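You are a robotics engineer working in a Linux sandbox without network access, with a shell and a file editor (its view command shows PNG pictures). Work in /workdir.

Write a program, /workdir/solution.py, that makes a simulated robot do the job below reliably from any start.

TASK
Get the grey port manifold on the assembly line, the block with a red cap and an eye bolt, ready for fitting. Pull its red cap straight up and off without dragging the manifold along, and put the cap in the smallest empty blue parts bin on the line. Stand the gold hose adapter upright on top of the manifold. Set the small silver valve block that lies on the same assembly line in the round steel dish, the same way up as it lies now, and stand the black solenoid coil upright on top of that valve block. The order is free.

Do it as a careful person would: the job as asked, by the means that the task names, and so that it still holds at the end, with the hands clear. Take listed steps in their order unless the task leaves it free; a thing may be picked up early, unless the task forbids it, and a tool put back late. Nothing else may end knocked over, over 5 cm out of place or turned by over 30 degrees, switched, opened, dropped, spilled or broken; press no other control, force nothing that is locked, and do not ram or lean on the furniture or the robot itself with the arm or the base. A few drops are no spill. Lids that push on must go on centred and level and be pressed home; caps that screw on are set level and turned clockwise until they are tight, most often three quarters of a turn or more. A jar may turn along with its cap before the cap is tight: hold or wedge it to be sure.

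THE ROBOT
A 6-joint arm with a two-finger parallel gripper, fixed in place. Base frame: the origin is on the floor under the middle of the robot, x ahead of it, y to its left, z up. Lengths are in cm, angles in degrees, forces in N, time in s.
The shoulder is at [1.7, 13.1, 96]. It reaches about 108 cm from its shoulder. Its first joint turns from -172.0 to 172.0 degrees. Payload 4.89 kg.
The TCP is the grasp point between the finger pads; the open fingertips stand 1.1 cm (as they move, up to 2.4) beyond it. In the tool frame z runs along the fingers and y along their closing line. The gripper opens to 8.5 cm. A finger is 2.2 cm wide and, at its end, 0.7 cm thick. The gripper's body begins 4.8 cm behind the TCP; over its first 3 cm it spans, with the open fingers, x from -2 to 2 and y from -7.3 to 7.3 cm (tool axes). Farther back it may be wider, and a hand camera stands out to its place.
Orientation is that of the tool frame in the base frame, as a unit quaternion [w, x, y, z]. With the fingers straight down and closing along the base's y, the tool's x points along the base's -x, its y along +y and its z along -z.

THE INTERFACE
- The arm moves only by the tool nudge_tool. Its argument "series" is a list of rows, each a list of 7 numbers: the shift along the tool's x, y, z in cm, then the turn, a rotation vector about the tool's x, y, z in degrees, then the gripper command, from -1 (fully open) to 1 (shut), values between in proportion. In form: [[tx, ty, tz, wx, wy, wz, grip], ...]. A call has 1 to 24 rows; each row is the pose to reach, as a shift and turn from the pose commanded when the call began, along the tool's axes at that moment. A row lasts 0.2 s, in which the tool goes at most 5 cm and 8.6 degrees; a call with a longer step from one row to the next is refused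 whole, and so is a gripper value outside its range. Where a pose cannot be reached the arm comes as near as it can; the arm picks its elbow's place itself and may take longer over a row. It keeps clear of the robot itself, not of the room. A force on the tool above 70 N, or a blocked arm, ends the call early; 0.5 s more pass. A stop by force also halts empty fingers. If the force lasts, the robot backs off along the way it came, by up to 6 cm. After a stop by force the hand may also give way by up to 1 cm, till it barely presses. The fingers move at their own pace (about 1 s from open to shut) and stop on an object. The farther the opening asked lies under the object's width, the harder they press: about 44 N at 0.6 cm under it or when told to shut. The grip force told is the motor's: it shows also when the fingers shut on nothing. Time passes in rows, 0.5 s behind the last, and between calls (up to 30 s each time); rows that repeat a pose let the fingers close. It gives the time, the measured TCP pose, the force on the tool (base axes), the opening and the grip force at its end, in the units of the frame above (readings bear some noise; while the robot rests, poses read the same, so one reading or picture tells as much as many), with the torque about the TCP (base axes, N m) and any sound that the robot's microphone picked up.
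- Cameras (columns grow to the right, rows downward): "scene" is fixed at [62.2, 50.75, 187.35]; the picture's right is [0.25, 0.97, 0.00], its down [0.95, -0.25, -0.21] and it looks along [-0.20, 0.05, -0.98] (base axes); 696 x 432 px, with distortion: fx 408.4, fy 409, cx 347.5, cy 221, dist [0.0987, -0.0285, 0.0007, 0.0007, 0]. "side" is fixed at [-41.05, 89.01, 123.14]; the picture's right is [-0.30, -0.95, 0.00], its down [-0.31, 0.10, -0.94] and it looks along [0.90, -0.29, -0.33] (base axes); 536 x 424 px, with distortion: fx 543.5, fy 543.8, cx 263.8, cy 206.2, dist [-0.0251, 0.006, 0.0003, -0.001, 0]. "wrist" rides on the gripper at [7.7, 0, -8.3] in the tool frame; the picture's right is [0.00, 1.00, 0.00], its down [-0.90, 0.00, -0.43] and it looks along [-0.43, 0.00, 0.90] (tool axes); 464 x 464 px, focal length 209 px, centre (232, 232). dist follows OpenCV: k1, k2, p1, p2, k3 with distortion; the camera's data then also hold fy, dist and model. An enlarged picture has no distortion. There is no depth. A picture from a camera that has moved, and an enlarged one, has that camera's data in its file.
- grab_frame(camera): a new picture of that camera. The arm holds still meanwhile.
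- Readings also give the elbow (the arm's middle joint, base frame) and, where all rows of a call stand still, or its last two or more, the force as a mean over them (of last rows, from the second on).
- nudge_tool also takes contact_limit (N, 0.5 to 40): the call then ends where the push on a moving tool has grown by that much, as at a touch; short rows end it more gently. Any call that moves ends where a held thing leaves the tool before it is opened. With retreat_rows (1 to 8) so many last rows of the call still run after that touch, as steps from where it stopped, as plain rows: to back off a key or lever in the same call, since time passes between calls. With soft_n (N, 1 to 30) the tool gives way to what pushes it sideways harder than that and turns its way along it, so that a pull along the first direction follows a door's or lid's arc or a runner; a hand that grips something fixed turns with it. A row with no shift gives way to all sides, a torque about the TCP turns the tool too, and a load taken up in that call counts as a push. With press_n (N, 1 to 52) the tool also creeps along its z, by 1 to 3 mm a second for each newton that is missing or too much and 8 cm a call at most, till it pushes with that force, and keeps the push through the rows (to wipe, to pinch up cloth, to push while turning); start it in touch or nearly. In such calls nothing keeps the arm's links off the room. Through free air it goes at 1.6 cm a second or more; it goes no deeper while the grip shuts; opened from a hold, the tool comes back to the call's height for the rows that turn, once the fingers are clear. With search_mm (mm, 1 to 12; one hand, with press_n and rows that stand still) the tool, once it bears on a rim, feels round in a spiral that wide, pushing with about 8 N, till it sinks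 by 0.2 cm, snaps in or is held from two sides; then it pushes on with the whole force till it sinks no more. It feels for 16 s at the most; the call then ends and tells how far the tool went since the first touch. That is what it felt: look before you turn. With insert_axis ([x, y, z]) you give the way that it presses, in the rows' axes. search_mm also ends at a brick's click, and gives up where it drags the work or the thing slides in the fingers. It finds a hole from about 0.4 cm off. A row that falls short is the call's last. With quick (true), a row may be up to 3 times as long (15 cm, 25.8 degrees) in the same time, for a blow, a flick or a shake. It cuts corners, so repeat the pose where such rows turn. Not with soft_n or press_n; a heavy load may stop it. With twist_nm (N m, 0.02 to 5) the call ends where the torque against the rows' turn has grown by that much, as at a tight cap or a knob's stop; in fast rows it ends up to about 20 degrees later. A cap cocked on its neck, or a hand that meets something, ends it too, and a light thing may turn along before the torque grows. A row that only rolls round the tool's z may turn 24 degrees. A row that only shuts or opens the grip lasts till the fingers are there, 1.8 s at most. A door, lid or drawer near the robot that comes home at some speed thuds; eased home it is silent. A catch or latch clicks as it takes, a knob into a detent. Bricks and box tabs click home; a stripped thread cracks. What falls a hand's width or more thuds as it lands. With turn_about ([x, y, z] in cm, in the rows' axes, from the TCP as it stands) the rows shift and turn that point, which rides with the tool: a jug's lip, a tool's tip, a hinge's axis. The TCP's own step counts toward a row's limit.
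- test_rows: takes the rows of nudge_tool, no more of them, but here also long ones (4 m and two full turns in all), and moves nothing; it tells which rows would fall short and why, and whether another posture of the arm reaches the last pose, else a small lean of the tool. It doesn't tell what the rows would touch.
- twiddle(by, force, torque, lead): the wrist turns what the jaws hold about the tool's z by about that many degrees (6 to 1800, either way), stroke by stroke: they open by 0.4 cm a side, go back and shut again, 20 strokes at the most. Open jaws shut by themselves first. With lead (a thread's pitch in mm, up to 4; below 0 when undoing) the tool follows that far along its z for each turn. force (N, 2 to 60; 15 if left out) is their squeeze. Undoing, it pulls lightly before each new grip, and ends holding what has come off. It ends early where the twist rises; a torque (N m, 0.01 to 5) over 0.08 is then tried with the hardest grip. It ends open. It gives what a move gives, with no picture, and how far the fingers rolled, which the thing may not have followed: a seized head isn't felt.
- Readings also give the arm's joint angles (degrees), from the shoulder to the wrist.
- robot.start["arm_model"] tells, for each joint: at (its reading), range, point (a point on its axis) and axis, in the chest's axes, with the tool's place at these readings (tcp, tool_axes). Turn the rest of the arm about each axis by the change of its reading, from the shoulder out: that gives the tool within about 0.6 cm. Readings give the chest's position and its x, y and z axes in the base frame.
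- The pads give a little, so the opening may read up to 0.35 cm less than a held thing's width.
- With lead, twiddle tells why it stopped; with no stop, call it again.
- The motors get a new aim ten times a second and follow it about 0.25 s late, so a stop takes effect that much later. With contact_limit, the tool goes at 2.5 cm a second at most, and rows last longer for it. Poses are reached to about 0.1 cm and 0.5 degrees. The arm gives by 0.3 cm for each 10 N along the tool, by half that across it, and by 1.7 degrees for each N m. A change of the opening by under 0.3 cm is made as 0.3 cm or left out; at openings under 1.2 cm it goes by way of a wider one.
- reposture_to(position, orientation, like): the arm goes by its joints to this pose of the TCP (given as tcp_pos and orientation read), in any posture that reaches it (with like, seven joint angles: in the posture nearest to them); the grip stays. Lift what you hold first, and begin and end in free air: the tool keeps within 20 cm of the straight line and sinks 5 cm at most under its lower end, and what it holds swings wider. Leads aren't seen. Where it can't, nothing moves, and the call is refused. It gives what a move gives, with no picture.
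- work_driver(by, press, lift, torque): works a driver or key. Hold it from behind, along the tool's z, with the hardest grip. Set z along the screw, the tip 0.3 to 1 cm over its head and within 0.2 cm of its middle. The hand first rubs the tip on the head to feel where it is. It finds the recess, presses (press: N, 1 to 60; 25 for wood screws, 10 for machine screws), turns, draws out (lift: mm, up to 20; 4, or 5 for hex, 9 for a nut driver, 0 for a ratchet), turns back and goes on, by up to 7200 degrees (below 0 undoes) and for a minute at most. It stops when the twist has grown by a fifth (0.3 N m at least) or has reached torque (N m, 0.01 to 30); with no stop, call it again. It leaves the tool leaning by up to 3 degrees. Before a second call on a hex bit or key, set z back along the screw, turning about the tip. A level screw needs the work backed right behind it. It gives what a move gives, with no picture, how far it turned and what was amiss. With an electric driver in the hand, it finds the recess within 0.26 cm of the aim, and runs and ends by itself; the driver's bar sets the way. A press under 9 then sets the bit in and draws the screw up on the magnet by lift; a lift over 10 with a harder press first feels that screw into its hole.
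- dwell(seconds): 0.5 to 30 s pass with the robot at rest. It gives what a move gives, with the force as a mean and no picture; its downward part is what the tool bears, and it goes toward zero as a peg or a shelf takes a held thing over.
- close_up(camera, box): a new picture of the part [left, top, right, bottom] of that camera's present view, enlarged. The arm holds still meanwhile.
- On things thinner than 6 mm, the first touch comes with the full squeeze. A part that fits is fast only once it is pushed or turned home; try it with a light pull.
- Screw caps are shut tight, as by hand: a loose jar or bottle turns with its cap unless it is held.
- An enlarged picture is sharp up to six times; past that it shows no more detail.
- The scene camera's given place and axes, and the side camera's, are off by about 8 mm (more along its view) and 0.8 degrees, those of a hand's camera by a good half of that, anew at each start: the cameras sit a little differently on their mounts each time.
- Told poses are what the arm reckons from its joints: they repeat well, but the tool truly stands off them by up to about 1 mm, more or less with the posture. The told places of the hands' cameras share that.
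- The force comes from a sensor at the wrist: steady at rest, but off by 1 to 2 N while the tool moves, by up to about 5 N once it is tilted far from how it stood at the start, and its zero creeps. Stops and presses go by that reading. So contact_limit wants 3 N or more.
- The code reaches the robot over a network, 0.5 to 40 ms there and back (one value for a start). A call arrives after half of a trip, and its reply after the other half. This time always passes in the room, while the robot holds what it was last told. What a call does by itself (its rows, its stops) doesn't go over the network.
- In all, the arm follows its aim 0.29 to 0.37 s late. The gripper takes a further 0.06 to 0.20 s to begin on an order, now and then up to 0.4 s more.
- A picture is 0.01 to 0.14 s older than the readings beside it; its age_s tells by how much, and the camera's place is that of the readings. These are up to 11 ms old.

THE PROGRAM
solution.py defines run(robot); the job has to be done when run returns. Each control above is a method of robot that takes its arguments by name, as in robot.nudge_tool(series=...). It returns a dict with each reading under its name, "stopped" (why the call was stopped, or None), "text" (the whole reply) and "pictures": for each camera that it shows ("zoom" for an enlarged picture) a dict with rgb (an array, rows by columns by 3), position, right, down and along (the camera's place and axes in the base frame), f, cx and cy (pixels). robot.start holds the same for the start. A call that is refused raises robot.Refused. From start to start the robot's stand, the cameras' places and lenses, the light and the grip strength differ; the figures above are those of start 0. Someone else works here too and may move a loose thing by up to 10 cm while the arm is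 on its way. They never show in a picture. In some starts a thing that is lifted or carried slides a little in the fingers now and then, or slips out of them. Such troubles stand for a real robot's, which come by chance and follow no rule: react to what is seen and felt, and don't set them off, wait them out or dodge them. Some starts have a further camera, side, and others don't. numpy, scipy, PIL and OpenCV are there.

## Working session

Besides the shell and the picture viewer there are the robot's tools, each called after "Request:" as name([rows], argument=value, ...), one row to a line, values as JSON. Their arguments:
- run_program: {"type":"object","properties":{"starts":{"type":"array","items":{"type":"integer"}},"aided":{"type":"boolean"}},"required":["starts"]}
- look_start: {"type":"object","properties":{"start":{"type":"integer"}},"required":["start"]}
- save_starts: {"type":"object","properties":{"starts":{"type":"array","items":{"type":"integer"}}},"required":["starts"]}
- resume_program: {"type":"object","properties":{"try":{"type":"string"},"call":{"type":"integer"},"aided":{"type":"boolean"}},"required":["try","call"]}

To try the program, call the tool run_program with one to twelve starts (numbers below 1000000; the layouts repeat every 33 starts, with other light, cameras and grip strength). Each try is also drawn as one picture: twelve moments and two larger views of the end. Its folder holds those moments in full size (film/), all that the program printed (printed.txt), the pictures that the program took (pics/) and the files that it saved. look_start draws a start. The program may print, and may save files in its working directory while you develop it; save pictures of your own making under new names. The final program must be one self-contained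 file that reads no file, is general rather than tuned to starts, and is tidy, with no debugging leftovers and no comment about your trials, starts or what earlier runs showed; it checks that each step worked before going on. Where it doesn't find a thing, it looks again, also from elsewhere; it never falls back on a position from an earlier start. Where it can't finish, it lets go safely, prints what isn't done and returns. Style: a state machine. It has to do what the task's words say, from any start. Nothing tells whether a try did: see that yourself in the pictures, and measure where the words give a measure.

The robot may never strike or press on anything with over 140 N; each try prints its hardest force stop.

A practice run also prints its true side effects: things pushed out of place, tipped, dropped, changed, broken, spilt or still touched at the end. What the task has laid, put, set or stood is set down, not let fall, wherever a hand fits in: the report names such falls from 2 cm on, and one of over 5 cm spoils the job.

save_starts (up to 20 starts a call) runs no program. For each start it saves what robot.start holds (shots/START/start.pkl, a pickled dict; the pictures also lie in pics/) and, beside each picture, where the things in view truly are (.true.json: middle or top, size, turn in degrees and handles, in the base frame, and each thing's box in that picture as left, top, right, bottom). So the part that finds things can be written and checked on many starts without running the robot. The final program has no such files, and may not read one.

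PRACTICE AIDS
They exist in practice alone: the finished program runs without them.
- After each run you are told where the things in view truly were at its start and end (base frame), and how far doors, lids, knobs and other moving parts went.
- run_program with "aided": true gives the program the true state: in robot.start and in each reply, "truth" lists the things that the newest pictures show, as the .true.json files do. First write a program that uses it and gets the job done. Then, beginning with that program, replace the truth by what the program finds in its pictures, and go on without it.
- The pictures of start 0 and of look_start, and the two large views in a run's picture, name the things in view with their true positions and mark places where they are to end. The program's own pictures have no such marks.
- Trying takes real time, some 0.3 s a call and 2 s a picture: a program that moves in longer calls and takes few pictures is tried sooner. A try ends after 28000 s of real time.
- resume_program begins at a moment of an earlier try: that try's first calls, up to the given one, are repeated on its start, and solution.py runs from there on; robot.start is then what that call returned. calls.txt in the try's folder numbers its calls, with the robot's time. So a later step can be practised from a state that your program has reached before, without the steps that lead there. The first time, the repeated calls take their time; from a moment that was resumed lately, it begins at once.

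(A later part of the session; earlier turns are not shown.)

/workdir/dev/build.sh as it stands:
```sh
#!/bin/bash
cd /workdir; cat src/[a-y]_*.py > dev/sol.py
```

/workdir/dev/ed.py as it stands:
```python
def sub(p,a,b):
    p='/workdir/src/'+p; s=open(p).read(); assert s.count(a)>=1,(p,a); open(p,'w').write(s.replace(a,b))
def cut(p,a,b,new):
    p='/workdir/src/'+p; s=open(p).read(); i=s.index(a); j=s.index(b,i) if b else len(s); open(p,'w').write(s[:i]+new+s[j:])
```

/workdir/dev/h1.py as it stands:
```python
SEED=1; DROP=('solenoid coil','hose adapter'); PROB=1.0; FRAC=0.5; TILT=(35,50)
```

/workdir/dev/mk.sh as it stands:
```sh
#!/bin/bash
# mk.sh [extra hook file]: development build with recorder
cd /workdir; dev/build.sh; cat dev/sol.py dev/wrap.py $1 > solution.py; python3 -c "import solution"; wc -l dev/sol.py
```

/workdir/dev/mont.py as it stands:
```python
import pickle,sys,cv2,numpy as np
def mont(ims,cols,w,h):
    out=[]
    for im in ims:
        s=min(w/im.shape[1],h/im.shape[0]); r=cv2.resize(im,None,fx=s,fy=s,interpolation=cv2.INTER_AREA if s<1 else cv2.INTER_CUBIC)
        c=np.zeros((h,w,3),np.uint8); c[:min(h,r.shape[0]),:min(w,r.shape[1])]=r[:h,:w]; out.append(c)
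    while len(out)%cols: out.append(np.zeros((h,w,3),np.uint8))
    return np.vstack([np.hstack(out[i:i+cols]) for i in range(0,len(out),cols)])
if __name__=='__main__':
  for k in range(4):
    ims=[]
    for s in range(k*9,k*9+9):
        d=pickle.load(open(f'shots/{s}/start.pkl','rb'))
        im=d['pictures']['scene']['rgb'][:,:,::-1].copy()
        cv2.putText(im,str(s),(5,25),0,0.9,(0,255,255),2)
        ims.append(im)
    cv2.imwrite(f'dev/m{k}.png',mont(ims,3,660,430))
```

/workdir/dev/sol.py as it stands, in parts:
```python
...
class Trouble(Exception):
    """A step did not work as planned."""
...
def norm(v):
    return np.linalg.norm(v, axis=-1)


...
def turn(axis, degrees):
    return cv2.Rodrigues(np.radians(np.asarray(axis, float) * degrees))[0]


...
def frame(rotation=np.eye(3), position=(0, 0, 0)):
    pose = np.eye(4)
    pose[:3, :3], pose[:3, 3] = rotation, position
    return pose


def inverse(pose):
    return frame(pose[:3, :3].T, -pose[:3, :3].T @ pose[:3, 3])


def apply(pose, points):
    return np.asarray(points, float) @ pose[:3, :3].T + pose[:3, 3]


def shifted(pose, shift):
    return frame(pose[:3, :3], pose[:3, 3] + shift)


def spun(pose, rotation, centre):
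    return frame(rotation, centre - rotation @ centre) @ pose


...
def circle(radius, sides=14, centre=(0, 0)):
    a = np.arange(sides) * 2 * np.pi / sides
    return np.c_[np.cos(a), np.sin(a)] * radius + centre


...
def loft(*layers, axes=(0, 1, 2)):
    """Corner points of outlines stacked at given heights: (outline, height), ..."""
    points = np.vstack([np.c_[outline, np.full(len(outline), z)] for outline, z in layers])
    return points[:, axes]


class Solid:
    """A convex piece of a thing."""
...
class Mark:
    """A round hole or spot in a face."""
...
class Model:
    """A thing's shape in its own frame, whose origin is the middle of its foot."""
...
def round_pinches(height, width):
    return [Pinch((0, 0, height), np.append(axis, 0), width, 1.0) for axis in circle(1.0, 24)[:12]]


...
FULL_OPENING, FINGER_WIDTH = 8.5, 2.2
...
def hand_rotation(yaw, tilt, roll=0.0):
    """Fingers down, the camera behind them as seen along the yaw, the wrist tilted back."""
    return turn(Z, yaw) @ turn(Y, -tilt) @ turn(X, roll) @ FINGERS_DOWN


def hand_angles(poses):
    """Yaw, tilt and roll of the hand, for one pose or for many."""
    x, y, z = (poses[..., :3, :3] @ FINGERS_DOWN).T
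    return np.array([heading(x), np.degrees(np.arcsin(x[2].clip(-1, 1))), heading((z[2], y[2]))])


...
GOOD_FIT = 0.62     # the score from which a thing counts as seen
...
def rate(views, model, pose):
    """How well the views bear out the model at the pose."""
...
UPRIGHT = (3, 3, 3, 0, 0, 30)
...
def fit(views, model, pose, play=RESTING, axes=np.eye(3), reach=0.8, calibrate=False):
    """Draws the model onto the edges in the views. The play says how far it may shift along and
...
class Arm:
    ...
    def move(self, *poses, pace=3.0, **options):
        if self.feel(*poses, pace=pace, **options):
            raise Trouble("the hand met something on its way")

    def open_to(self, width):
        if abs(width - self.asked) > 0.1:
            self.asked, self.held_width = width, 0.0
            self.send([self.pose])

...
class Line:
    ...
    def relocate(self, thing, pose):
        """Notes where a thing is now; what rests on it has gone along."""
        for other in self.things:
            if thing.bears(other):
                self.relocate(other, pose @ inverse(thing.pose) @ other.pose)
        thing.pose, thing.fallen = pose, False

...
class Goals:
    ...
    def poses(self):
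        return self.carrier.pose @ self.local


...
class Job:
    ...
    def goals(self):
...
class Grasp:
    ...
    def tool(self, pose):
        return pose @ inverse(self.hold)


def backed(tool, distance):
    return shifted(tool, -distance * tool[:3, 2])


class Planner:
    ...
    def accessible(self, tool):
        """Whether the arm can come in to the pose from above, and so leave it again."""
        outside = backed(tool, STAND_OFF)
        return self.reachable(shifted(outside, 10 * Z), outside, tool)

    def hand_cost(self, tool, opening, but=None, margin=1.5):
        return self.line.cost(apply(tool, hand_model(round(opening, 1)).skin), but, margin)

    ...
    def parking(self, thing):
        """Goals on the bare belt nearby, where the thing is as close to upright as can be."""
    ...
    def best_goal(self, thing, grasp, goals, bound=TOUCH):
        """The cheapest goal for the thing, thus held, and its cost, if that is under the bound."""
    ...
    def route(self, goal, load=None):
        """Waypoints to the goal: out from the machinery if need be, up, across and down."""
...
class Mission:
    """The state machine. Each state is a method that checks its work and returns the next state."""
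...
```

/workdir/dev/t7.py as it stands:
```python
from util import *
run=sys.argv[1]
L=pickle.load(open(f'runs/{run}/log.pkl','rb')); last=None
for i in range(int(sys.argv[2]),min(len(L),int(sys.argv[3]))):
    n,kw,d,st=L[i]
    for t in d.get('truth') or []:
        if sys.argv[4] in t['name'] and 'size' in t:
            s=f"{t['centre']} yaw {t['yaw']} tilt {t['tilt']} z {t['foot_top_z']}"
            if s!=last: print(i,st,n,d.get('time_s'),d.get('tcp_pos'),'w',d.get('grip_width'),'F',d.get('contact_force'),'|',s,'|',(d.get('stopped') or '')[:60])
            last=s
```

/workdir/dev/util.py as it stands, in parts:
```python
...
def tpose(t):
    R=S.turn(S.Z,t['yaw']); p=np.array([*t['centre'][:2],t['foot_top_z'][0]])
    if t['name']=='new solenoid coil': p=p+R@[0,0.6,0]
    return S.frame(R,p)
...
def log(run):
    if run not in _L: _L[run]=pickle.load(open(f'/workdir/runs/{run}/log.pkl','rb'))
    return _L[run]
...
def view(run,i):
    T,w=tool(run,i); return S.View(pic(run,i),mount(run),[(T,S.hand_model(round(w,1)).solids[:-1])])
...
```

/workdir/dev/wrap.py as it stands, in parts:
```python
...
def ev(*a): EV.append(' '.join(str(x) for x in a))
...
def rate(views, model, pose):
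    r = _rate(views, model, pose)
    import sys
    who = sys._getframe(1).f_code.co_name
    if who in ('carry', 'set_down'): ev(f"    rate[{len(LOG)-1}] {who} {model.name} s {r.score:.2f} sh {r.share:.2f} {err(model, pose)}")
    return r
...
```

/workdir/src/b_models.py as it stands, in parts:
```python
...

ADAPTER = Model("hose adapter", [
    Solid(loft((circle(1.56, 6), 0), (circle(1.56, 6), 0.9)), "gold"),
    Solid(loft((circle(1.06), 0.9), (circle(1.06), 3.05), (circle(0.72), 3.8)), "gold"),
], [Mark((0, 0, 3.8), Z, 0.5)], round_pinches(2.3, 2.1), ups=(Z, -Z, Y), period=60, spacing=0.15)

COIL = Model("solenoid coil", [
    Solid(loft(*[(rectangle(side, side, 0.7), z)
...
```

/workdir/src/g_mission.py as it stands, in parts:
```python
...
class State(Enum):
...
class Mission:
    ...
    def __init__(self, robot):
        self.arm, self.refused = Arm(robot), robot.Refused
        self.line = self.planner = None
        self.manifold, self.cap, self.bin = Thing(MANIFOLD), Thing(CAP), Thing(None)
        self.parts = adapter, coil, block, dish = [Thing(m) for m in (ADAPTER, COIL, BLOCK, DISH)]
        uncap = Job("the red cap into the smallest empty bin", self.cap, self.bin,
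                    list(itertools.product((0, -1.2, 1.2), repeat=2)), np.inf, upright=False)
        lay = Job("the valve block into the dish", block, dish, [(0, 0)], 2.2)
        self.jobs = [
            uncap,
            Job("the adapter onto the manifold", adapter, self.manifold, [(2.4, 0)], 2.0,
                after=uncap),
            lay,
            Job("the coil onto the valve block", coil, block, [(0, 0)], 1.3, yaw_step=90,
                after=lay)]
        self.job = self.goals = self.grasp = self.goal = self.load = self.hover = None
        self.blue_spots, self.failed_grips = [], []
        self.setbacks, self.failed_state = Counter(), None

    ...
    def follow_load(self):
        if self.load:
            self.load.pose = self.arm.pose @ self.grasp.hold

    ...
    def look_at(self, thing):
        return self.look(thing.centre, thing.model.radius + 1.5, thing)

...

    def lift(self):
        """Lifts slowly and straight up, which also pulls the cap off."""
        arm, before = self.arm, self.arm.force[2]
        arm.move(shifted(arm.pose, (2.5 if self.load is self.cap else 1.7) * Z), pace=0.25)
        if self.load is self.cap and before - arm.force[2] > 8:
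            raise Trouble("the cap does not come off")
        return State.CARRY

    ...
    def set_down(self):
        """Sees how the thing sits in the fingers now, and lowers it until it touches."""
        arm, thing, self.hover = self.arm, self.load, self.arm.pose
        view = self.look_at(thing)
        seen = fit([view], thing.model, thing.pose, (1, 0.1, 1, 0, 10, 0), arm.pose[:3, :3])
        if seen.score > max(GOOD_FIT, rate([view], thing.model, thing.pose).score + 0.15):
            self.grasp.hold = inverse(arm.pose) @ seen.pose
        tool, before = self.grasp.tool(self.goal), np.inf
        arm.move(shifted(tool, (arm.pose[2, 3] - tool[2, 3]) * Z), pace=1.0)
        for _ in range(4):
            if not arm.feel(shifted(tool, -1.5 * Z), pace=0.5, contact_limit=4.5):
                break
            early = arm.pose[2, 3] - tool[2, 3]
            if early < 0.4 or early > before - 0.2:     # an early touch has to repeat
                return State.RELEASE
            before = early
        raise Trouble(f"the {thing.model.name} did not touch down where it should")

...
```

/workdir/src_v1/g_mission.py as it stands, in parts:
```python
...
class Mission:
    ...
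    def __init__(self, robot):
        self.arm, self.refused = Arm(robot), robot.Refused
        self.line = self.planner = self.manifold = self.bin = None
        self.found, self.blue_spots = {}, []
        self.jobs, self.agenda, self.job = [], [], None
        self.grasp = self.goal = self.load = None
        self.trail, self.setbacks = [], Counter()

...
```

View /workdir/dev/a.png

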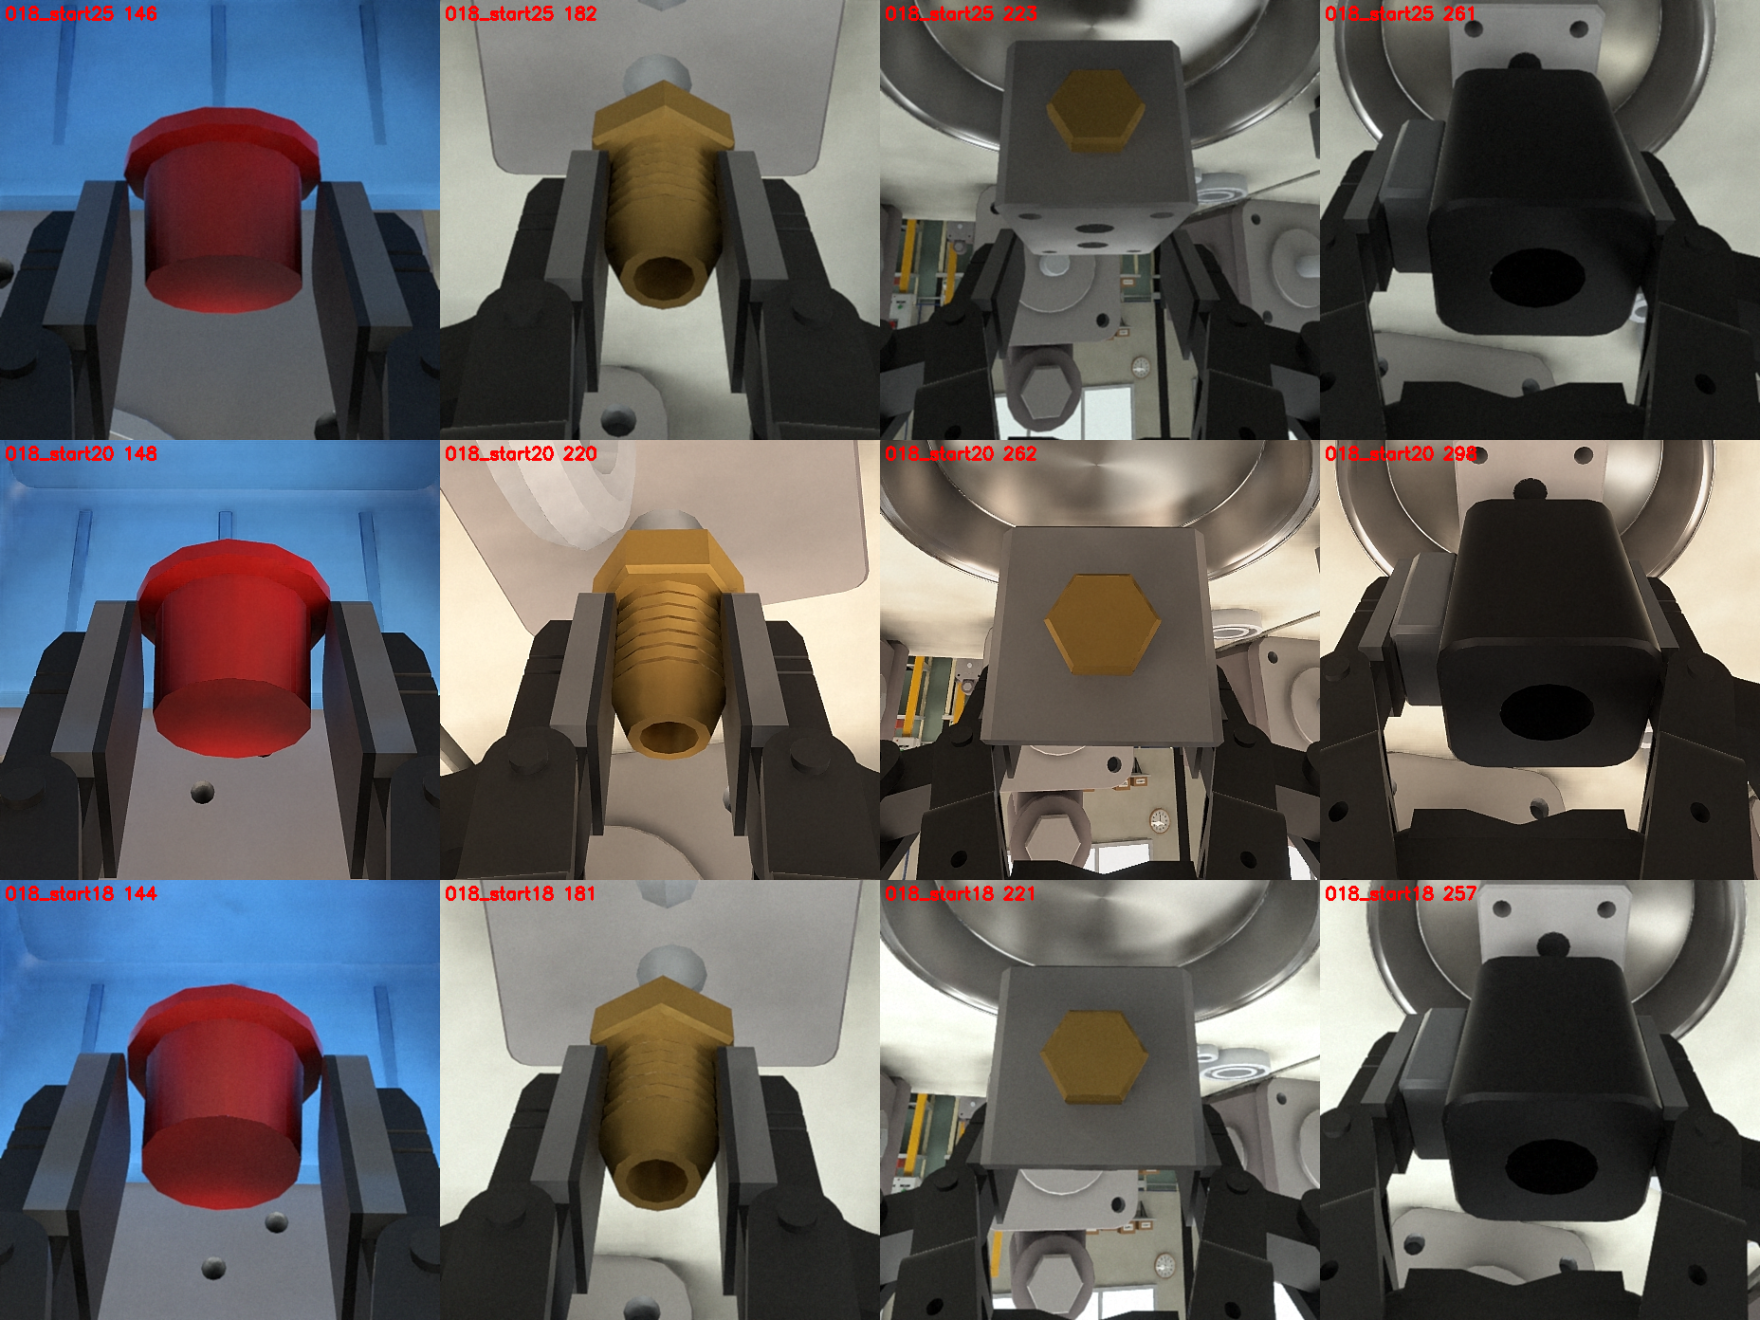

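```bash
cd /workdir && export PYTHONPATH=/workdir/dev:$PYTHONPATH && cat > dev/t11.py <<'E'
from util import *
import glob
data=[]
for d in sorted(glob.glob('runs/018_start*'))[:8]:
    r=d.split('/')[1]; L=log(r)
    for i,e in enumerate(L):
        if e[0]=='close_up' and e[3] in('set_down','approach'):
            t=[t for t in e[2]['truth'] if 'hose adapter' in t['name']]
            T,w=tool(r,i)
            if t and S.norm(np.array(t[0]['centre'])-T[:3,3])<5 and t[0]['tilt']<2: data.append((view(r,i),tpose(t[0]),T,e[3]))
print(len(data))
from sol import *
for R,h,rs,zt,rt in [(1.56,.9,1.06,3.05,.72),(1.56,.9,1.0,3.05,.72),(1.56,1.0,1.0,3.05,.7),(1.53,1.0,1.0,3.05,.7),(1.53,0.9,1.0,3.05,.68),(1.5,1.0,1.0,3.05,.68),(1.53,1.0,1.0,2.9,.68),(1.53,1.1,1.0,3.05,.68)]:
    M=Model("hose adapter", [Solid(loft((circle(R, 6), 0), (circle(R, 6), h)), "gold"),Solid(loft((circle(rs), h), (circle(rs), zt), (circle(rt), 3.8)), "gold")], [Mark((0, 0, 3.8), Z, 0.5)], round_pinches(2.3, 2.1), ups=(Z, -Z, Y), period=60, spacing=0.15)
    E=[];Sc=[]
    for v,p,T,st in data:
        f=fit([v],M,p,UPRIGHT); E.append(T[:3,:3].T@(f.pose[:3,3]-p[:3,3])); Sc.append((f.score,rate([v],M,p).score))
    print(R,h,rs,zt,rt,np.mean(E,0),np.std(E,0),np.mean(Sc,0))
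E
python3 dev/t11.py
```

```text
23
1.56 0.9 1.06 3.05 0.72 [-0.21 -0.01  0.23] [0.13 0.08 0.1 ] [0.99 0.74]
1.56 0.9 1.0 3.05 0.72 [-0.18 -0.01  0.17] [0.14 0.07 0.11] [0.99 0.75]
1.56 1.0 1.0 3.05 0.7 [-0.14 -0.01  0.14] [0.13 0.07 0.1 ] [0.99 0.75]
1.53 1.0 1.0 3.05 0.7 [-0.06 -0.01  0.04] [0.14 0.07 0.11] [0.99 0.76]
1.53 0.9 1.0 3.05 0.68 [-0.08 -0.01  0.03] [0.14 0.07 0.11] [0.99 0.75]
1.5 1.0 1.0 3.05 0.68 [ 0.02 -0.01 -0.08] [0.14 0.07 0.13] [0.99 0.75]
1.53 1.0 1.0 2.9 0.68 [-0.04 -0.01 -0.01] [0.14 0.07 0.12] [0.99 0.75]
1.53 1.1 1.0 3.05 0.68 [-0.03 -0.01  0.01] [0.14 0.07 0.11] [0.99 0.78]
```

```bash
cd /workdir && export PYTHONPATH=/workdir/dev:$PYTHONPATH && python3 - <<'E'
from ed import *
cut('b_models.py','ADAPTER = Model(','COIL = Model','''ADAPTER = Model("hose adapter", [
    Solid(loft((circle(1.53, 6), 0), (circle(1.53, 6), 1.1)), "gold"),
    Solid(loft((circle(1.0), 1.1), (circle(1.0), 3.05), (circle(0.68), 3.8)), "gold"),
], [Mark((0, 0, 3.8), Z, 0.5)], round_pinches(2.5, 2.1), ups=(Z, -Z, Y), period=60, spacing=0.15)

''')
cut('g_mission.py','    def lift(self):','        tool, before = self.grasp','''    def regauge(self):
        """Sees how the load sits in the fingers now, and tells how far it has slid down."""
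        thing, tool = self.load, self.arm.pose
        view, foot = self.look_at(thing), thing.foot
        best = rate([view], thing.model, thing.pose)
        for drop in (0, 0.7, 1.4, 2.1):
            guess = shifted(thing.pose, -drop * Z)
            seen = fit([view], thing.model, guess, (1, 0.1, 1, 0, 10, 0), tool[:3, :3])
            if seen.score > max(GOOD_FIT, best.score + 0.1):
                best = seen
        thing.pose, self.grasp.hold = best.pose, inverse(tool) @ best.pose
        return max(0.0, foot - thing.foot)

    def lift(self):
        """Lifts slowly and straight up, which also pulls the cap off."""
        arm, before = self.arm, self.arm.force[2]
        arm.move(shifted(arm.pose, (2.5 if self.load is self.cap else 1.7) * Z), pace=0.25)
        if self.load is self.cap and before - arm.force[2] > 8:
            raise Trouble("the cap does not come off")
        if self.regauge() > 1.0:
            raise Trouble(f"the {self.load.model.name} slid in the fingers")
        return State.CARRY

    def carry(self):
        """Brings the thing over its goal, and checks from there that the carrier has stayed."""
        self.goal, _ = self.planner.best_goal(self.load, self.grasp, self.goals)
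        if self.goal is None:
            raise Trouble(f"there is no way to set the {self.load.model.name} down")
        out, up, over, _ = self.planner.route(shifted(self.grasp.tool(self.goal), 2 * Z), self.load)
        self.arm.move(out, up, pace=2.0)
        slid = self.regauge() * Z
        self.arm.move(shifted(up, slid), shifted(over, slid), pace=2.0)
        carrier = self.goals.carrier
        if carrier is not self.line:
            if rate([self.look_at(carrier)], carrier.model, carrier.pose).score < 0.45:
                raise Trouble(f"the {carrier.model.name} is no longer where it was")
        return State.SET_DOWN

    def set_down(self):
        """Lowers the thing until it touches."""
        arm, thing, self.hover = self.arm, self.load, self.arm.pose
        self.regauge()
''')
sub('g_mission.py','''    def regauge(self):
        """Sees how the load sits in the fingers now, and tells how far it has slid down."""
        thing, tool = self.load, self.arm.pose
        view, foot = self.look_at(thing), thing.foot
''','''    def regauge(self):
        """Sees how the load sits in the fingers now, and tells how far it has slid down."""
        self.follow_load()
        thing, tool = self.load, self.arm.pose
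        view, foot = self.look_at(thing), thing.foot
''')
E
grep -n "def look_at" -A3 src/g_mission.py; sed -n '/def set_down/,/def finish/p' src/g_mission.py
```

```text
91:    def look_at(self, thing):
92-        return self.look(thing.centre, thing.model.radius + 1.5, thing)
93-
94-    def travel(self, goal):
    def set_down(self):
        """Lowers the thing until it touches."""
        arm, thing, self.hover = self.arm, self.load, self.arm.pose
        self.regauge()
        tool, before = self.grasp.tool(self.goal), np.inf
        arm.move(shifted(tool, (arm.pose[2, 3] - tool[2, 3]) * Z), pace=1.0)
        for _ in range(4):
            if not arm.feel(shifted(tool, -1.5 * Z), pace=0.5, contact_limit=4.5):
                break
            early = arm.pose[2, 3] - tool[2, 3]
            if early < 0.4 or early > before - 0.2:     # an early touch has to repeat
                return State.RELEASE
            before = early
        raise Trouble(f"the {thing.model.name} did not touch down where it should")

    def release(self):
        self.load.pose, self.load = self.goal, None
        self.job.set_down = self.goals.carrier is self.job.carrier
        self.let_go()
        self.arm.move(backed(self.arm.pose, STAND_OFF), pace=1.0)
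        return State.LOCATE

    def let_go(self):
        self.arm.open_to(min(self.grasp.width + LEAVING_SPARE, FULL_OPENING))

    def recover(self):
        """Sets down what is held, or notes where it fell, and backs off for a fresh look."""
        arm, held = self.arm, self.arm.settle()
        if self.failed_state in (State.APPROACH, State.GRIP):
            self.failed_grips.append(self.grasp.tool(self.job.thing.pose))
        self.follow_load()
        if held and self.load and self.failed_state in (State.CARRY, State.SET_DOWN):
            if self.failed_state is State.SET_DOWN:
                arm.move(self.hover, pace=1.0)
            if self.goals.carrier is not self.line:
                self.goals = self.planner.parking(self.load)
                return State.CARRY
        if held and self.load:
            arm.feel(shifted(arm.pose, -20 * Z), pace=0.5, contact_limit=4.5)
        if self.load:
            thing, self.load = self.load, None
            floor = self.line.floor(thing.centre[None], thing)[0]
            thing.pose, thing.fallen = thing.model.settled(thing.pose, floor), True
        if held:
            self.let_go()
        outside = backed(arm.pose, STAND_OFF)
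        if arm.pose[2, 3] < self.line.pose[2, 3] + 16 and arm.can_follow(outside):
            arm.feel(outside, contact_limit=15)
        return State.NEXT_JOB

    def finish(self):
```

```bash
cd /workdir && export PYTHONPATH=/workdir/dev:$PYTHONPATH && cat > dev/hook_move.py <<'E'

# ======== development: the carrier is not where it is believed to be
_carry = Mission.carry
def carry(self):
    import zlib
    if 'rng' not in CUR:
        CUR['rng'] = np.random.default_rng(zlib.crc32(str(self.arm.robot.start['tcp_pos']).encode()) + 5); CUR['dropped'] = set()
    rng, name = CUR['rng'], self.load.model.name
    if name not in CUR['dropped']:
        CUR['dropped'].add(name)
        c = self.job.carrier
        base = self.parts[3] if name == 'solenoid coil' else c
        a = rng.uniform(0, 360); d = rng.uniform(3, 8)
        shift = turn(Z, a)[:, 0] * d
        if name == 'red cap' and shift @ self.line.across > 0: shift = -shift
        self.line.relocate(base, shifted(spun(base.pose, turn(Z, rng.uniform(-20, 20)), base.centre), shift))
        ev(f'  belief moved {base.model.name} by {shift}')
    return _carry(self)
Mission.carry = carry
E
dev/mk.sh dev/hook_move.py
```

```text
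1535 dev/sol.py
```

Request:
run_program(starts=[0,1,2], aided=true)

```text
start 0: the program ran to its end; ended at 519 s after 551 calls; force stops 0; side effects: port cover was pushed out of place; picture: runs/019_start0/film.png
truly, at the start (base frame, cm): port manifold middle [33.2, 61.5, 80.8], turned 45.0 degrees; port cap middle [35.4, 63.6, 84.7], turned 45.0 degrees; parts bin middle [29.0, 86.2, 81.0], turned 45.0 degrees; hose adapter middle [39.6, 46.7, 79.9], turned 45.0 degrees; valve block middle [74.8, 44.5, 80.5], turned 65.0 degrees; steel parts dish middle [59.4, 26.9, 80.1], turned 45.0 degrees; new solenoid coil middle [49.2, 39.9, 80.6], turned 45.0 degrees; assembly line stop button middle [25.1, 33.6, 76.5], slid to 0.0 (shut 0.0, open 1.0); ring spanner middle [66.7, 41.9, 78.5], turned 115.0 degrees; lifting eye bolt middle [30.9, 59.2, 85.6], turned 45.0 degrees
truly, at the end (base frame, cm): port manifold middle [27.8, 68.5, 80.8], turned -10.0 degrees; port cap middle [29.1, 86.4, 79.4], turned 74.0 degrees; parts bin middle [29.0, 86.3, 81.0], turned 45.0 degrees; hose adapter middle [30.0, 68.0, 85.5], turned 5.0 degrees; valve block middle [59.3, 26.9, 81.9], turned 75.0 degrees; steel parts dish middle [59.4, 26.9, 80.1], turned 45.0 degrees; new solenoid coil middle [59.9, 26.8, 87.0], turned 75.0 degrees; ring spanner middle [66.7, 41.9, 78.5], turned 115.0 degrees; ball bearing middle [60.6, 55.8, 78.9], turned 45.0 degrees
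truly, parts that move: assembly line stop button slides from 0 (shut) to 10 (open) mm: 0 at the start, 0 to 0 on the way, 0 at the end
Setback in CARRY: the parts bin is no longer where it was.
Setback in CARRY: the manifold is no longer where it was.
Setback in CARRY: the steel dish is no longer where it was.
Setback in CARRY: the valve block is no longer where it was.
All done.

start 1: the program ran to its end; ended at 527 s after 573 calls; force stops 0; side effects: none; picture: runs/019_start1/film.png
truly, at the start (base frame, cm): port manifold middle [62.0, 10.0, 80.8], turned 0.0 degrees; port cap middle [65.0, 10.0, 84.7], turned 0.0 degrees; parts bin middle [76.5, 30.5, 81.0], turned 0.0 degrees; hose adapter middle [56.0, -5.0, 79.9], turned 0.0 degrees; valve block middle [79.3, -31.4, 80.5], turned 20.0 degrees; steel parts dish middle [56.0, -33.0, 80.1], turned 0.0 degrees; new solenoid coil middle [58.0, -16.6, 80.6], turned 0.0 degrees; assembly line stop button middle [36.5, -4.0, 76.5], slid to 0.0 (shut 0.0, open 1.0)
truly, at the end (base frame, cm): port manifold middle [62.0, 10.0, 80.8], turned 0.0 degrees; port cap middle [76.4, 30.3, 79.4], turned 2.0 degrees; parts bin middle [76.5, 30.5, 81.0], turned 0.0 degrees; hose adapter middle [64.4, 9.9, 85.5], turned -135.0 degrees; valve block middle [55.9, -33.1, 81.9], turned 15.0 degrees; steel parts dish middle [56.0, -33.0, 80.1], turned 0.0 degrees; new solenoid coil middle [55.9, -33.7, 87.0], turned 15.0 degrees; ring spanner middle [71.8, -27.5, 78.5], turned 70.0 degrees
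truly, parts that move: assembly line stop button slides from 0 (shut) to 10 (open) mm: 0 at the start, 0 to 0 on the way, 0 at the end
Setback in CARRY: the parts bin is no longer where it was.
Setback in APPROACH: the red cap is no longer where it was.
Setback in CARRY: the manifold is no longer where it was.
Setback in CARRY: the steel dish is no longer where it was.
Setback in CARRY: the valve block is no longer where it was.
All done.

start 2: the program ran to its end; ended at 494 s after 523 calls; force stops 0; side effects: none; picture: runs/019_start2/film.png
truly, at the start (base frame, cm): port manifold middle [62.0, 20.0, 80.8], turned 0.0 degrees; port cap middle [65.0, 20.0, 84.7], turned 0.0 degrees; parts bin middle [76.5, 40.5, 81.0], turned 0.0 degrees; hose adapter middle [56.0, 5.0, 79.9], turned 0.0 degrees; valve block middle [79.3, -21.4, 80.5], turned 20.0 degrees; steel parts dish middle [56.0, -23.0, 80.1], turned 0.0 degrees; new solenoid coil middle [58.0, -6.6, 80.6], turned 0.0 degrees; lifting eye bolt middle [58.7, 20.0, 85.6], turned 0.0 degrees; assembly line stop button middle [36.5, 6.0, 76.5], slid to 0.0 (shut 0.0, open 1.0); ball bearing middle [77.3, -3.4, 78.9], turned 0.0 degrees; ring spanner middle [71.8, -17.5, 78.5], turned 70.0 degrees
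truly, at the end (base frame, cm): port manifold middle [62.0, 20.0, 80.8], turned 0.0 degrees; port cap middle [76.5, 40.6, 79.4], turned -45.0 degrees; parts bin middle [76.5, 40.5, 81.0], turned 0.0 degrees; hose adapter middle [64.3, 20.1, 85.5], turned 0.0 degrees; valve block middle [55.8, -23.0, 81.9], turned 30.0 degrees; steel parts dish middle [56.0, -23.0, 80.1], turned 0.0 degrees; new solenoid coil middle [55.3, -23.3, 87.0], turned -59.0 degrees; ring spanner middle [71.8, -17.5, 78.5], turned 70.0 degrees; ball bearing middle [77.3, -3.4, 78.9], turned 0.0 degrees
truly, parts that move: assembly line stop button slides from 0 (shut) to 10 (open) mm: 0 at the start, 0 to 0 on the way, 0 at the end
Setback in CARRY: the parts bin is no longer where it was.
Setback in CARRY: the manifold is no longer where it was.
Setback in CARRY: the steel dish is no longer where it was.
Setback in CARRY: the valve block is no longer where it was.
All done.
```

```bash
cd /workdir && export PYTHONPATH=/workdir/dev:$PYTHONPATH && python3 dev/t7.py 019_start0 0 600 'port manifold' | cut -c1-170; grep -n "belief moved manifold" -A14 runs/019_start0/events.txt | cut -c1-170; grep -h "rate.*carry" runs/019_start*/events.txt | cut -c1-110; grep -n "red cap is no longer" -B8 runs/019_start1/events.txt | cut -c1-170
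```

```text
0  start 0.0 [44.13, 26.66, 112.14] w 8.53 F [0.0, 0.0, 0.0] | [33.2, 61.5, 80.8] yaw 45.0 tilt 0 z [78.0, 83.6] | 
241 carry nudge_tool 217.2 [31.18, 56.15, 89.67] w 2.09 F [5.6, -8.1, -0.2] | [33.0, 61.7, 80.8] yaw 43.0 tilt 0 z [78.0, 83.6] | 
242 carry nudge_tool 218.1 [31.04, 56.3, 89.73] w 2.09 F [8.4, -11.9, 6.1] | [32.9, 61.8, 80.8] yaw 42.0 tilt 0 z [78.0, 83.6] | 
249 carry nudge_tool 224.2 [22.85, 66.73, 89.08] w 2.09 F [-0.1, -9.0, -2.0] | [27.8, 68.4, 80.8] yaw -9.0 tilt 0 z [78.0, 83.6] | 
250 carry nudge_tool 225.2 [23.06, 66.87, 89.58] w 2.09 F [-7.8, -6.6, -4.0] | [27.8, 68.5, 80.8] yaw -10.0 tilt 0 z [78.0, 83.6] | 
168:  belief moved manifold by [-4.18 -6.26  0.  ]
169-    fit[240] hose adapter v1 s 1.00 sh 0.79 ev 63 at [39.45 46.65 85.79] yaw 45 tilt 1 err [-0.09  0.02  0.09] dyaw -0 ttilt 0
170-    fit[240] hose adapter v1 s 1.00 sh 0.79 ev 63 at [39.46 46.66 85.76] yaw 45 tilt 1 err [-0.07  0.04  0.06] dyaw -0 ttilt 0
171-    fit[240] hose adapter v1 s 1.00 sh 0.80 ev 62 at [39.46 46.66 85.84] yaw 45 tilt 4 err [-0.13 -0.02  0.13] dyaw -0 ttilt 0
172-    fit[240] hose adapter v1 s 0.83 sh 0.81 ev 41 at [39.52 46.73 85.81] yaw 45 tilt 8 err [-0.18 -0.06  0.09] dyaw -0 ttilt 0
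173-    rate[244] carry manifold s 0.30 sh 0.87 err [-3.93 -6.49  0.  ] dyaw -14 ttilt 0
174-  !! Trouble('the manifold is no longer where it was')
175-[244] t=219.0 cpu=48 recover hose adapter tcp [31.05 56.3  89.72] ang [43.  5.  0.] w 2.09 F [  8.3 -14.4  11.5]
176-[245] t=221.6 cpu=48 carry hose adapter tcp [31.05 56.3  89.71] ang [43.  5.  0.] w 2.09 F [  8.3 -14.8  11.3]
177-    fit[248] hose adapter v1 s 1.00 sh 0.78 ev 61 at [31.08 56.46 85.91] yaw 43 tilt 2 err [-0.06  0.01  0.11] dyaw -0 ttilt 1
178-    fit[248] hose adapter v1 s 0.99 sh 0.78 ev 61 at [31.1  56.47 85.88] yaw 43 tilt 2 err [-0.03  0.03  0.07] dyaw -0 ttilt 1
179-    fit[248] hose adapter v1 s 1.00 sh 0.80 ev 62 at [31.08 56.46 85.99] yaw 43 tilt 5 err [-0.13 -0.05  0.19] dyaw -0 ttilt 1
180-    fit[248] hose adapter v1 s 0.84 sh 0.82 ev 43 at [31.13 56.5  86.02] yaw 43 tilt 10 err [-0.2  -0.13  0.19] dyaw -0 ttilt 1
181-[251] t=226.1 cpu=48 set_down hose adapter tcp [23.29 66.77 89.74] ang [45.  5.  0.] w 2.09 F [-6.7 -6.1 -2.7]
182-    fit[252] hose adapter v1 s 0.99 sh 0.75 ev 59 at [23.31 66.87 85.91] yaw 45 tilt 2 err [-0.12  0.03  0.11] dyaw -1 ttilt 1
    rate[151] carry parts bin s 0.06 sh 0.86 err [-3.8   0.96 -0.08] dyaw -74 ttilt 0
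    rate[204] carry parts bin s 0.96 sh 0.79 err [-0.07  0.1  -0.08] dyaw 90 ttilt 0
    rate[244] carry manifold s 0.30 sh 0.87 err [-3.93 -6.49  0.  ] dyaw -14 ttilt 0
    rate[310] carry manifold s 0.93 sh 0.97 err [-0.09  0.04  0.  ] dyaw 0 ttilt 0
    rate[355] carry steel dish s 0.25 sh 0.80 err [ 4.1   6.54 -0.02] dyaw -48 ttilt 0
    rate[420] carry steel dish s 1.00 sh 0.64 err [-0.13  0.01 -0.02] dyaw -45 ttilt 0
    rate[458] carry valve block s 0.00 sh 0.67 err [-1.51 -4.38  0.  ] dyaw -12 ttilt 0
    rate[521] carry valve block s 0.99 sh 0.67 err [-0.12  0.07  0.  ] dyaw -0 ttilt 0
    rate[157] carry parts bin s 0.02 sh 0.86 err [-3.32 -1.2  -0.23] dyaw 96 ttilt 0
    rate[238] carry parts bin s 1.00 sh 0.86 err [ 0.02 -0.11 -0.23] dyaw 90 ttilt 0
    rate[278] carry manifold s 0.21 sh 0.91 err [-0.42  6.15 -0.13] dyaw 16 ttilt 0
    rate[347] carry manifold s 0.82 sh 0.92 err [-0.06 -0.05 -0.13] dyaw 0 ttilt 0
    rate[393] carry steel dish s 0.38 sh 0.61 err [-1.26  5.18 -0.15] dyaw 5 ttilt 0
    rate[444] carry steel dish s 1.00 sh 0.74 err [-0.11 -0.07 -0.15] dyaw -0 ttilt 0
    rate[482] carry valve block s 0.00 sh 0.67 err [ 2.93 -5.08 -0.13] dyaw -18 ttilt 0
    rate[544] carry valve block s 1.00 sh 0.67 err [-0.05 -0.06 -0.13] dyaw -0 ttilt 0
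    rate[145] carry parts bin s 0.00 sh 0.80 err [-4.    4.44 -0.07] dyaw 79 ttilt 0
    rate[197] carry parts bin s 1.00 sh 0.87 err [-0.14 -0.01 -0.07] dyaw 90 ttilt 0
    rate[237] carry manifold s 0.14 sh 0.94 err [ 2.55 -2.12 -0.01] dyaw 10 ttilt 0
    rate[291] carry manifold s 0.86 sh 0.95 err [-0.04  0.04 -0.01] dyaw 0 ttilt 0
    rate[336] carry steel dish s 0.40 sh 0.81 err [-0.93 -6.76 -0.04] dyaw -9 ttilt 0
    rate[391] carry steel dish s 0.96 sh 0.77 err [-0.21 -0.01 -0.04] dyaw 0 ttilt 0
    rate[429] carry valve block s 0.35 sh 0.65 err [-5.93  0.38 -0.01] dyaw 20 ttilt 0
    rate[492] carry valve block s 0.94 sh 0.69 err [-0.1   0.06 -0.01] dyaw 0 ttilt 0
87-  [165] stop: stopped in row 19: the force on the tool changed by as much as was ask tcp [59.56, 27.36, 80.82] F [0.8, -1.1, 1.9]
88-[165] t=127.5 cpu=25 release red cap tcp [59.56 27.36 80.82] ang [-0. 25.  0.] w 3.28 F [ 0.8 -1.1  1.9]
89-[167] t=131.4 cpu=25 locate red cap tcp [55.25 27.34 89.82] ang [-0. 25.  0.] w 5.17 F [ 0.4 -1.4  1.5]
90-    fit[172] parts bin v1 s 1.00 sh 1.00 ev 59 at [76.55 30.41 77.87] yaw 90 tilt 0 err [ 0.05 -0.09 -0.23] dyaw 90 ttilt 0
91-    fit[176] red cap v1 s 1.00 sh 1.00 ev 55 at [59.91 27.28 77.87] yaw -15 tilt 0 err [-0.09 -0.12 -0.13] dyaw 1 ttilt 0
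92-[181] t=137.0 cpu=42 approach red cap tcp [56.97 27.44 96.34] ang [-0. 10.  0.] w 8.53 F [ 0.8 -1.2  1.2]
93-    fit[185] red cap v1 s 0.98 sh 1.00 ev 60 at [59.97 27.3  77.87] yaw -15 tilt 0 err [-0.03 -0.1  -0.13] dyaw 1 ttilt 0
94-    fit[187] red cap v1 s 0.00 sh 1.00 ev -60 at [59.21 26.92 77.87] yaw -15 tilt 0 err [-3.69  6.12 -0.13] dyaw -2 ttilt 0
95:  !! Trouble('the red cap is no longer where it was')
```

```bash
cd /workdir && export PYTHONPATH=/workdir/dev:$PYTHONPATH && python3 - <<'E'
from ed import *
cut('g_mission.py','    def carry(self):','    def set_down(self)','''    def carry(self):
        """Brings the thing over its goal, and sees on the way that the carrier has stayed."""
        arm, self.way_back = self.arm, []
        self.goal, _ = self.planner.best_goal(self.load, self.grasp, self.goals)
        if self.goal is None:
            raise Trouble(f"there is no way to set the {self.load.model.name} down")
        out, up, over, _ = self.planner.route(shifted(self.grasp.tool(self.goal), 2 * Z), self.load)
        arm.move(out, up, pace=2.0, contact_limit=10)
        slid = self.regauge() * Z
        for waypoint in (shifted(up, slid), shifted(over, slid)):
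            arm.move(waypoint, pace=2.0, contact_limit=10)
            self.way_back.insert(0, waypoint)
            self.check_carrier()
        return State.SET_DOWN

    def check_carrier(self):
        carrier = self.goals.carrier
        if carrier is not self.line:
            seen = rate([self.look_at(carrier)], carrier.model, carrier.pose)
            if seen.share > 0.5 and seen.score < 0.5:
                raise Trouble(f"the {carrier.model.name} is no longer where it was")

''')
sub('g_mission.py',"        arm, thing, self.hover = self.arm, self.load, self.arm.pose\n","        arm, thing = self.arm, self.load\n")
sub('g_mission.py',"""            if self.failed_state is State.SET_DOWN:
                arm.move(self.hover, pace=1.0)
            if self.goals""","""            arm.move(arm.pose, *self.way_back, pace=1.0)
            self.follow_load()
            if self.goals""")
sub('g_mission.py',"self.goal = self.load = self.hover = None\n        self.blue_spots, self.failed_grips = [], []","self.goal = self.load = None\n        self.blue_spots, self.failed_grips, self.way_back = [], [], []")
E
sed -i "s/if who in ('carry', 'set_down')/if who in ('check_carrier', 'regauge')/" dev/wrap.py
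cat > dev/hook_lay.py <<'E'

# ======== development: tumble things at a free spot
_carry = Mission.carry
def carry(self):
    import zlib
    if 'rng' not in CUR:
        CUR['rng'] = np.random.default_rng(zlib.crc32(str(self.arm.robot.start['tcp_pos']).encode()) + SEED); CUR['dropped'] = set()
    rng, name, arm = CUR['rng'], self.load.model.name, self.arm
    if name in CUR['dropped'] or name not in DROP: return _carry(self)
    CUR['dropped'].add(name)
    self.follow_load(); thing = self.load
    P = self.planner.parking(thing).poses[::120]; bay = P[rng.integers(len(P))]; bay = apply(bay, (0, 0, 0))
    y, t, r = hand_angles(arm.pose)
    up = 7.5 if name == 'valve block' else 5.5 if name == 'solenoid coil' else 4.5
    for _ in range(50):
        yaw = self.line.facing + rng.uniform(-100, 100)
        dt = -rng.uniform(55, 70) if name == 'valve block' else rng.choice([-1, 1]) * rng.uniform(40, 48)
        flat = frame(hand_rotation(yaw, t), bay + up * Z); goal = frame(hand_rotation(yaw, t + dt), bay + up * Z)
        if self.planner.hand_cost(goal, 8.5, thing) + self.planner.hand_cost(flat, 8.5, thing) < 3 and self.planner.accessible(goal): break
    arm.move(*self.planner.route(goal, thing), pace=2.0)
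    arm.open_to(FULL_OPENING); arm.move(backed(arm.pose, 6)); arm.move(shifted(flat, 7 * Z)); arm.open_to(0)
    ev(f'  dropped {name} at {bay} yaw {yaw:.0f} dt {dt:.0f}')
    raise Trouble('dropped on purpose')
Mission.carry = carry
E
echo "SEED=1; DROP=('red cap','hose adapter','valve block')" > dev/h1.py; cat dev/hook_lay.py dev/h1.py > dev/h.py; dev/mk.sh dev/h.py
```

```text
1542 dev/sol.py
```

Request:
run_program(starts=[0,1,2,3], aided=true)

```text
start 0: the program ran to its end; ended at 2048 s after 3917 calls; force stops 0; side effects: block tipped; picture: runs/020_start0/film.png
truly, at the start (base frame, cm): port manifold middle [33.2, 61.5, 80.8], turned 45.0 degrees; port cap middle [35.4, 63.6, 84.7], turned 45.0 degrees; parts bin middle [29.0, 86.2, 81.0], turned 45.0 degrees; hose adapter middle [39.6, 46.7, 79.9], turned 45.0 degrees; valve block middle [74.8, 44.5, 80.5], turned 65.0 degrees; steel parts dish middle [59.4, 26.9, 80.1], turned 45.0 degrees; new solenoid coil middle [49.2, 39.9, 80.6], turned 45.0 degrees; assembly line stop button middle [25.1, 33.6, 76.5], slid to 0.0 (shut 0.0, open 1.0); ring spanner middle [66.7, 41.9, 78.5], turned 115.0 degrees; lifting eye bolt middle [30.9, 59.2, 85.6], turned 45.0 degrees
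truly, at the end (base frame, cm): port manifold middle [33.2, 61.5, 80.8], turned 45.0 degrees; port cap middle [29.0, 86.2, 79.4], turned 38.0 degrees; parts bin middle [29.0, 86.2, 81.0], turned 45.0 degrees; hose adapter middle [34.8, 63.3, 85.5], turned 150.0 degrees; valve block middle [20.3, 75.8, 81.5], turned 39.0 degrees; steel parts dish middle [59.4, 26.9, 80.1], turned 45.0 degrees; new solenoid coil middle [49.2, 39.9, 80.6], turned 45.0 degrees; lifting eye bolt middle [30.9, 59.2, 85.6], turned 45.0 degrees; assembly line stop button middle [25.1, 33.6, 76.5], slid to 0.0 (shut 0.0, open 1.0)
truly, parts that move: assembly line stop button slides from 0 (shut) to 10 (open) mm: 0 at the start, 0 to 0 on the way, 0 at the end
Setback in CARRY: dropped on purpose.
Setback in LIFT: it slipped out of the fingers.
Setback in LIFT: it slipped out of the fingers.
Setback in CARRY: dropped on purpose.
Setback in CARRY: dropped on purpose.
Setback in CARRY: the hand met something on its way.
Not done: the valve block into the dish; the coil onto the valve block.

start 1: the program ran to its end; ended at 651 s after 653 calls; force stops 0; side effects: none; picture: runs/020_start1/film.png
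truly, at the start (base frame, cm): port manifold middle [62.0, 10.0, 80.8], turned 0.0 degrees; port cap middle [65.0, 10.0, 84.7], turned 0.0 degrees; parts bin middle [76.5, 30.5, 81.0], turned 0.0 degrees; hose adapter middle [56.0, -5.0, 79.9], turned 0.0 degrees; valve block middle [79.3, -31.4, 80.5], turned 20.0 degrees; steel parts dish middle [56.0, -33.0, 80.1], turned 0.0 degrees; new solenoid coil middle [58.0, -16.6, 80.6], turned 0.0 degrees; assembly line stop button middle [36.5, -4.0, 76.5], slid to 0.0 (shut 0.0, open 1.0)
truly, at the end (base frame, cm): port manifold middle [62.0, 10.0, 80.8], turned 0.0 degrees; port cap middle [76.5, 30.4, 79.4], turned 52.0 degrees; parts bin middle [76.5, 30.5, 81.0], turned 0.0 degrees; hose adapter middle [64.4, 9.9, 85.5], turned 45.0 degrees; valve block middle [55.9, -33.0, 81.9], turned 30.0 degrees; steel parts dish middle [56.0, -33.0, 80.1], turned 0.0 degrees; new solenoid coil middle [55.3, -33.5, 87.0], turned -60.0 degrees; ring spanner middle [71.8, -27.5, 78.5], turned 70.0 degrees
truly, parts that move: assembly line stop button slides from 0 (shut) to 10 (open) mm: 0 at the start, 0 to 0 on the way, 0 at the end
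Setback in CARRY: dropped on purpose.
Setback in APPROACH: the red cap is no longer where it was.
Setback in CARRY: dropped on purpose.
Setback in CARRY: the arm did not reach its pose.
Setback in APPROACH: the hand met something on its way.
Setback in APPROACH: the hand met something on its way.
Setback in APPROACH: the hand met something on its way.
Setback in CARRY: there is no way to set the valve block down.
All done.

start 2: the program ran to its end; ended at 558 s after 478 calls; force stops 0; side effects: none; picture: runs/020_start2/film.png
truly, at the start (base frame, cm): port manifold middle [62.0, 20.0, 80.8], turned 0.0 degrees; port cap middle [65.0, 20.0, 84.7], turned 0.0 degrees; parts bin middle [76.5, 40.5, 81.0], turned 0.0 degrees; hose adapter middle [56.0, 5.0, 79.9], turned 0.0 degrees; valve block middle [79.3, -21.4, 80.5], turned 20.0 degrees; steel parts dish middle [56.0, -23.0, 80.1], turned 0.0 degrees; new solenoid coil middle [58.0, -6.6, 80.6], turned 0.0 degrees; lifting eye bolt middle [58.7, 20.0, 85.6], turned 0.0 degrees; assembly line stop button middle [36.5, 6.0, 76.5], slid to 0.0 (shut 0.0, open 1.0); ball bearing middle [77.3, -3.4, 78.9], turned 0.0 degrees; ring spanner middle [71.8, -17.5, 78.5], turned 70.0 degrees
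truly, at the end (base frame, cm): port manifold middle [62.0, 20.0, 80.8], turned 0.0 degrees; port cap middle [76.5, 40.5, 79.4], turned -88.0 degrees; parts bin middle [76.5, 40.5, 81.0], turned 0.0 degrees; hose adapter middle [64.4, 20.1, 85.5], turned 45.0 degrees; valve block middle [55.9, -23.0, 81.9], turned -30.0 degrees; steel parts dish middle [56.0, -23.0, 80.1], turned 0.0 degrees; new solenoid coil middle [55.6, -23.5, 87.0], turned -30.0 degrees; ring spanner middle [71.8, -17.5, 78.5], turned 70.0 degrees; ball bearing middle [77.3, -3.4, 78.9], turned 0.0 degrees
truly, parts that move: assembly line stop button slides from 0 (shut) to 10 (open) mm: 0 at the start, 0 to 0 on the way, 0 at the end
Setback in CARRY: dropped on purpose.
Setback in CARRY: dropped on purpose.
Setback in CARRY: dropped on purpose.
All done.

start 3: the program ran to its end; ended at 588 s after 549 calls; force stops 0; side effects: none; picture: runs/020_start3/film.png
truly, at the start (base frame, cm): port manifold middle [33.2, 61.5, 80.8], turned 45.0 degrees; port cap middle [35.4, 63.6, 84.7], turned 45.0 degrees; parts bin middle [29.0, 86.2, 81.0], turned 45.0 degrees; hose adapter middle [39.6, 46.7, 79.9], turned 45.0 degrees; valve block middle [74.8, 44.5, 80.5], turned 65.0 degrees; steel parts dish middle [59.4, 26.9, 80.1], turned 45.0 degrees; new solenoid coil middle [49.2, 39.9, 80.6], turned 45.0 degrees
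truly, at the end (base frame, cm): port manifold middle [33.2, 61.5, 80.8], turned 45.0 degrees; port cap middle [28.8, 86.1, 79.4], turned -7.0 degrees; parts bin middle [29.0, 86.3, 81.0], turned 45.0 degrees; hose adapter middle [35.2, 63.1, 85.5], turned -62.0 degrees; valve block middle [59.4, 26.8, 81.9], turned 15.0 degrees; steel parts dish middle [59.4, 26.9, 80.1], turned 45.0 degrees; new solenoid coil middle [59.6, 26.3, 87.0], turned 15.0 degrees; ring spanner middle [70.0, 43.4, 78.5], turned 98.0 degrees
truly, parts that move: assembly line stop button slides from 0 (shut) to 10 (open) mm: 0 at the start, 0 to 0 on the way, 0 at the end
Setback in CARRY: dropped on purpose.
Setback in APPROACH: the red cap is no longer where it was.
Setback in CARRY: it slipped out of the fingers.
Setback in CARRY: dropped on purpose.
Setback in CARRY: it slipped out of the fingers.
All done.
```

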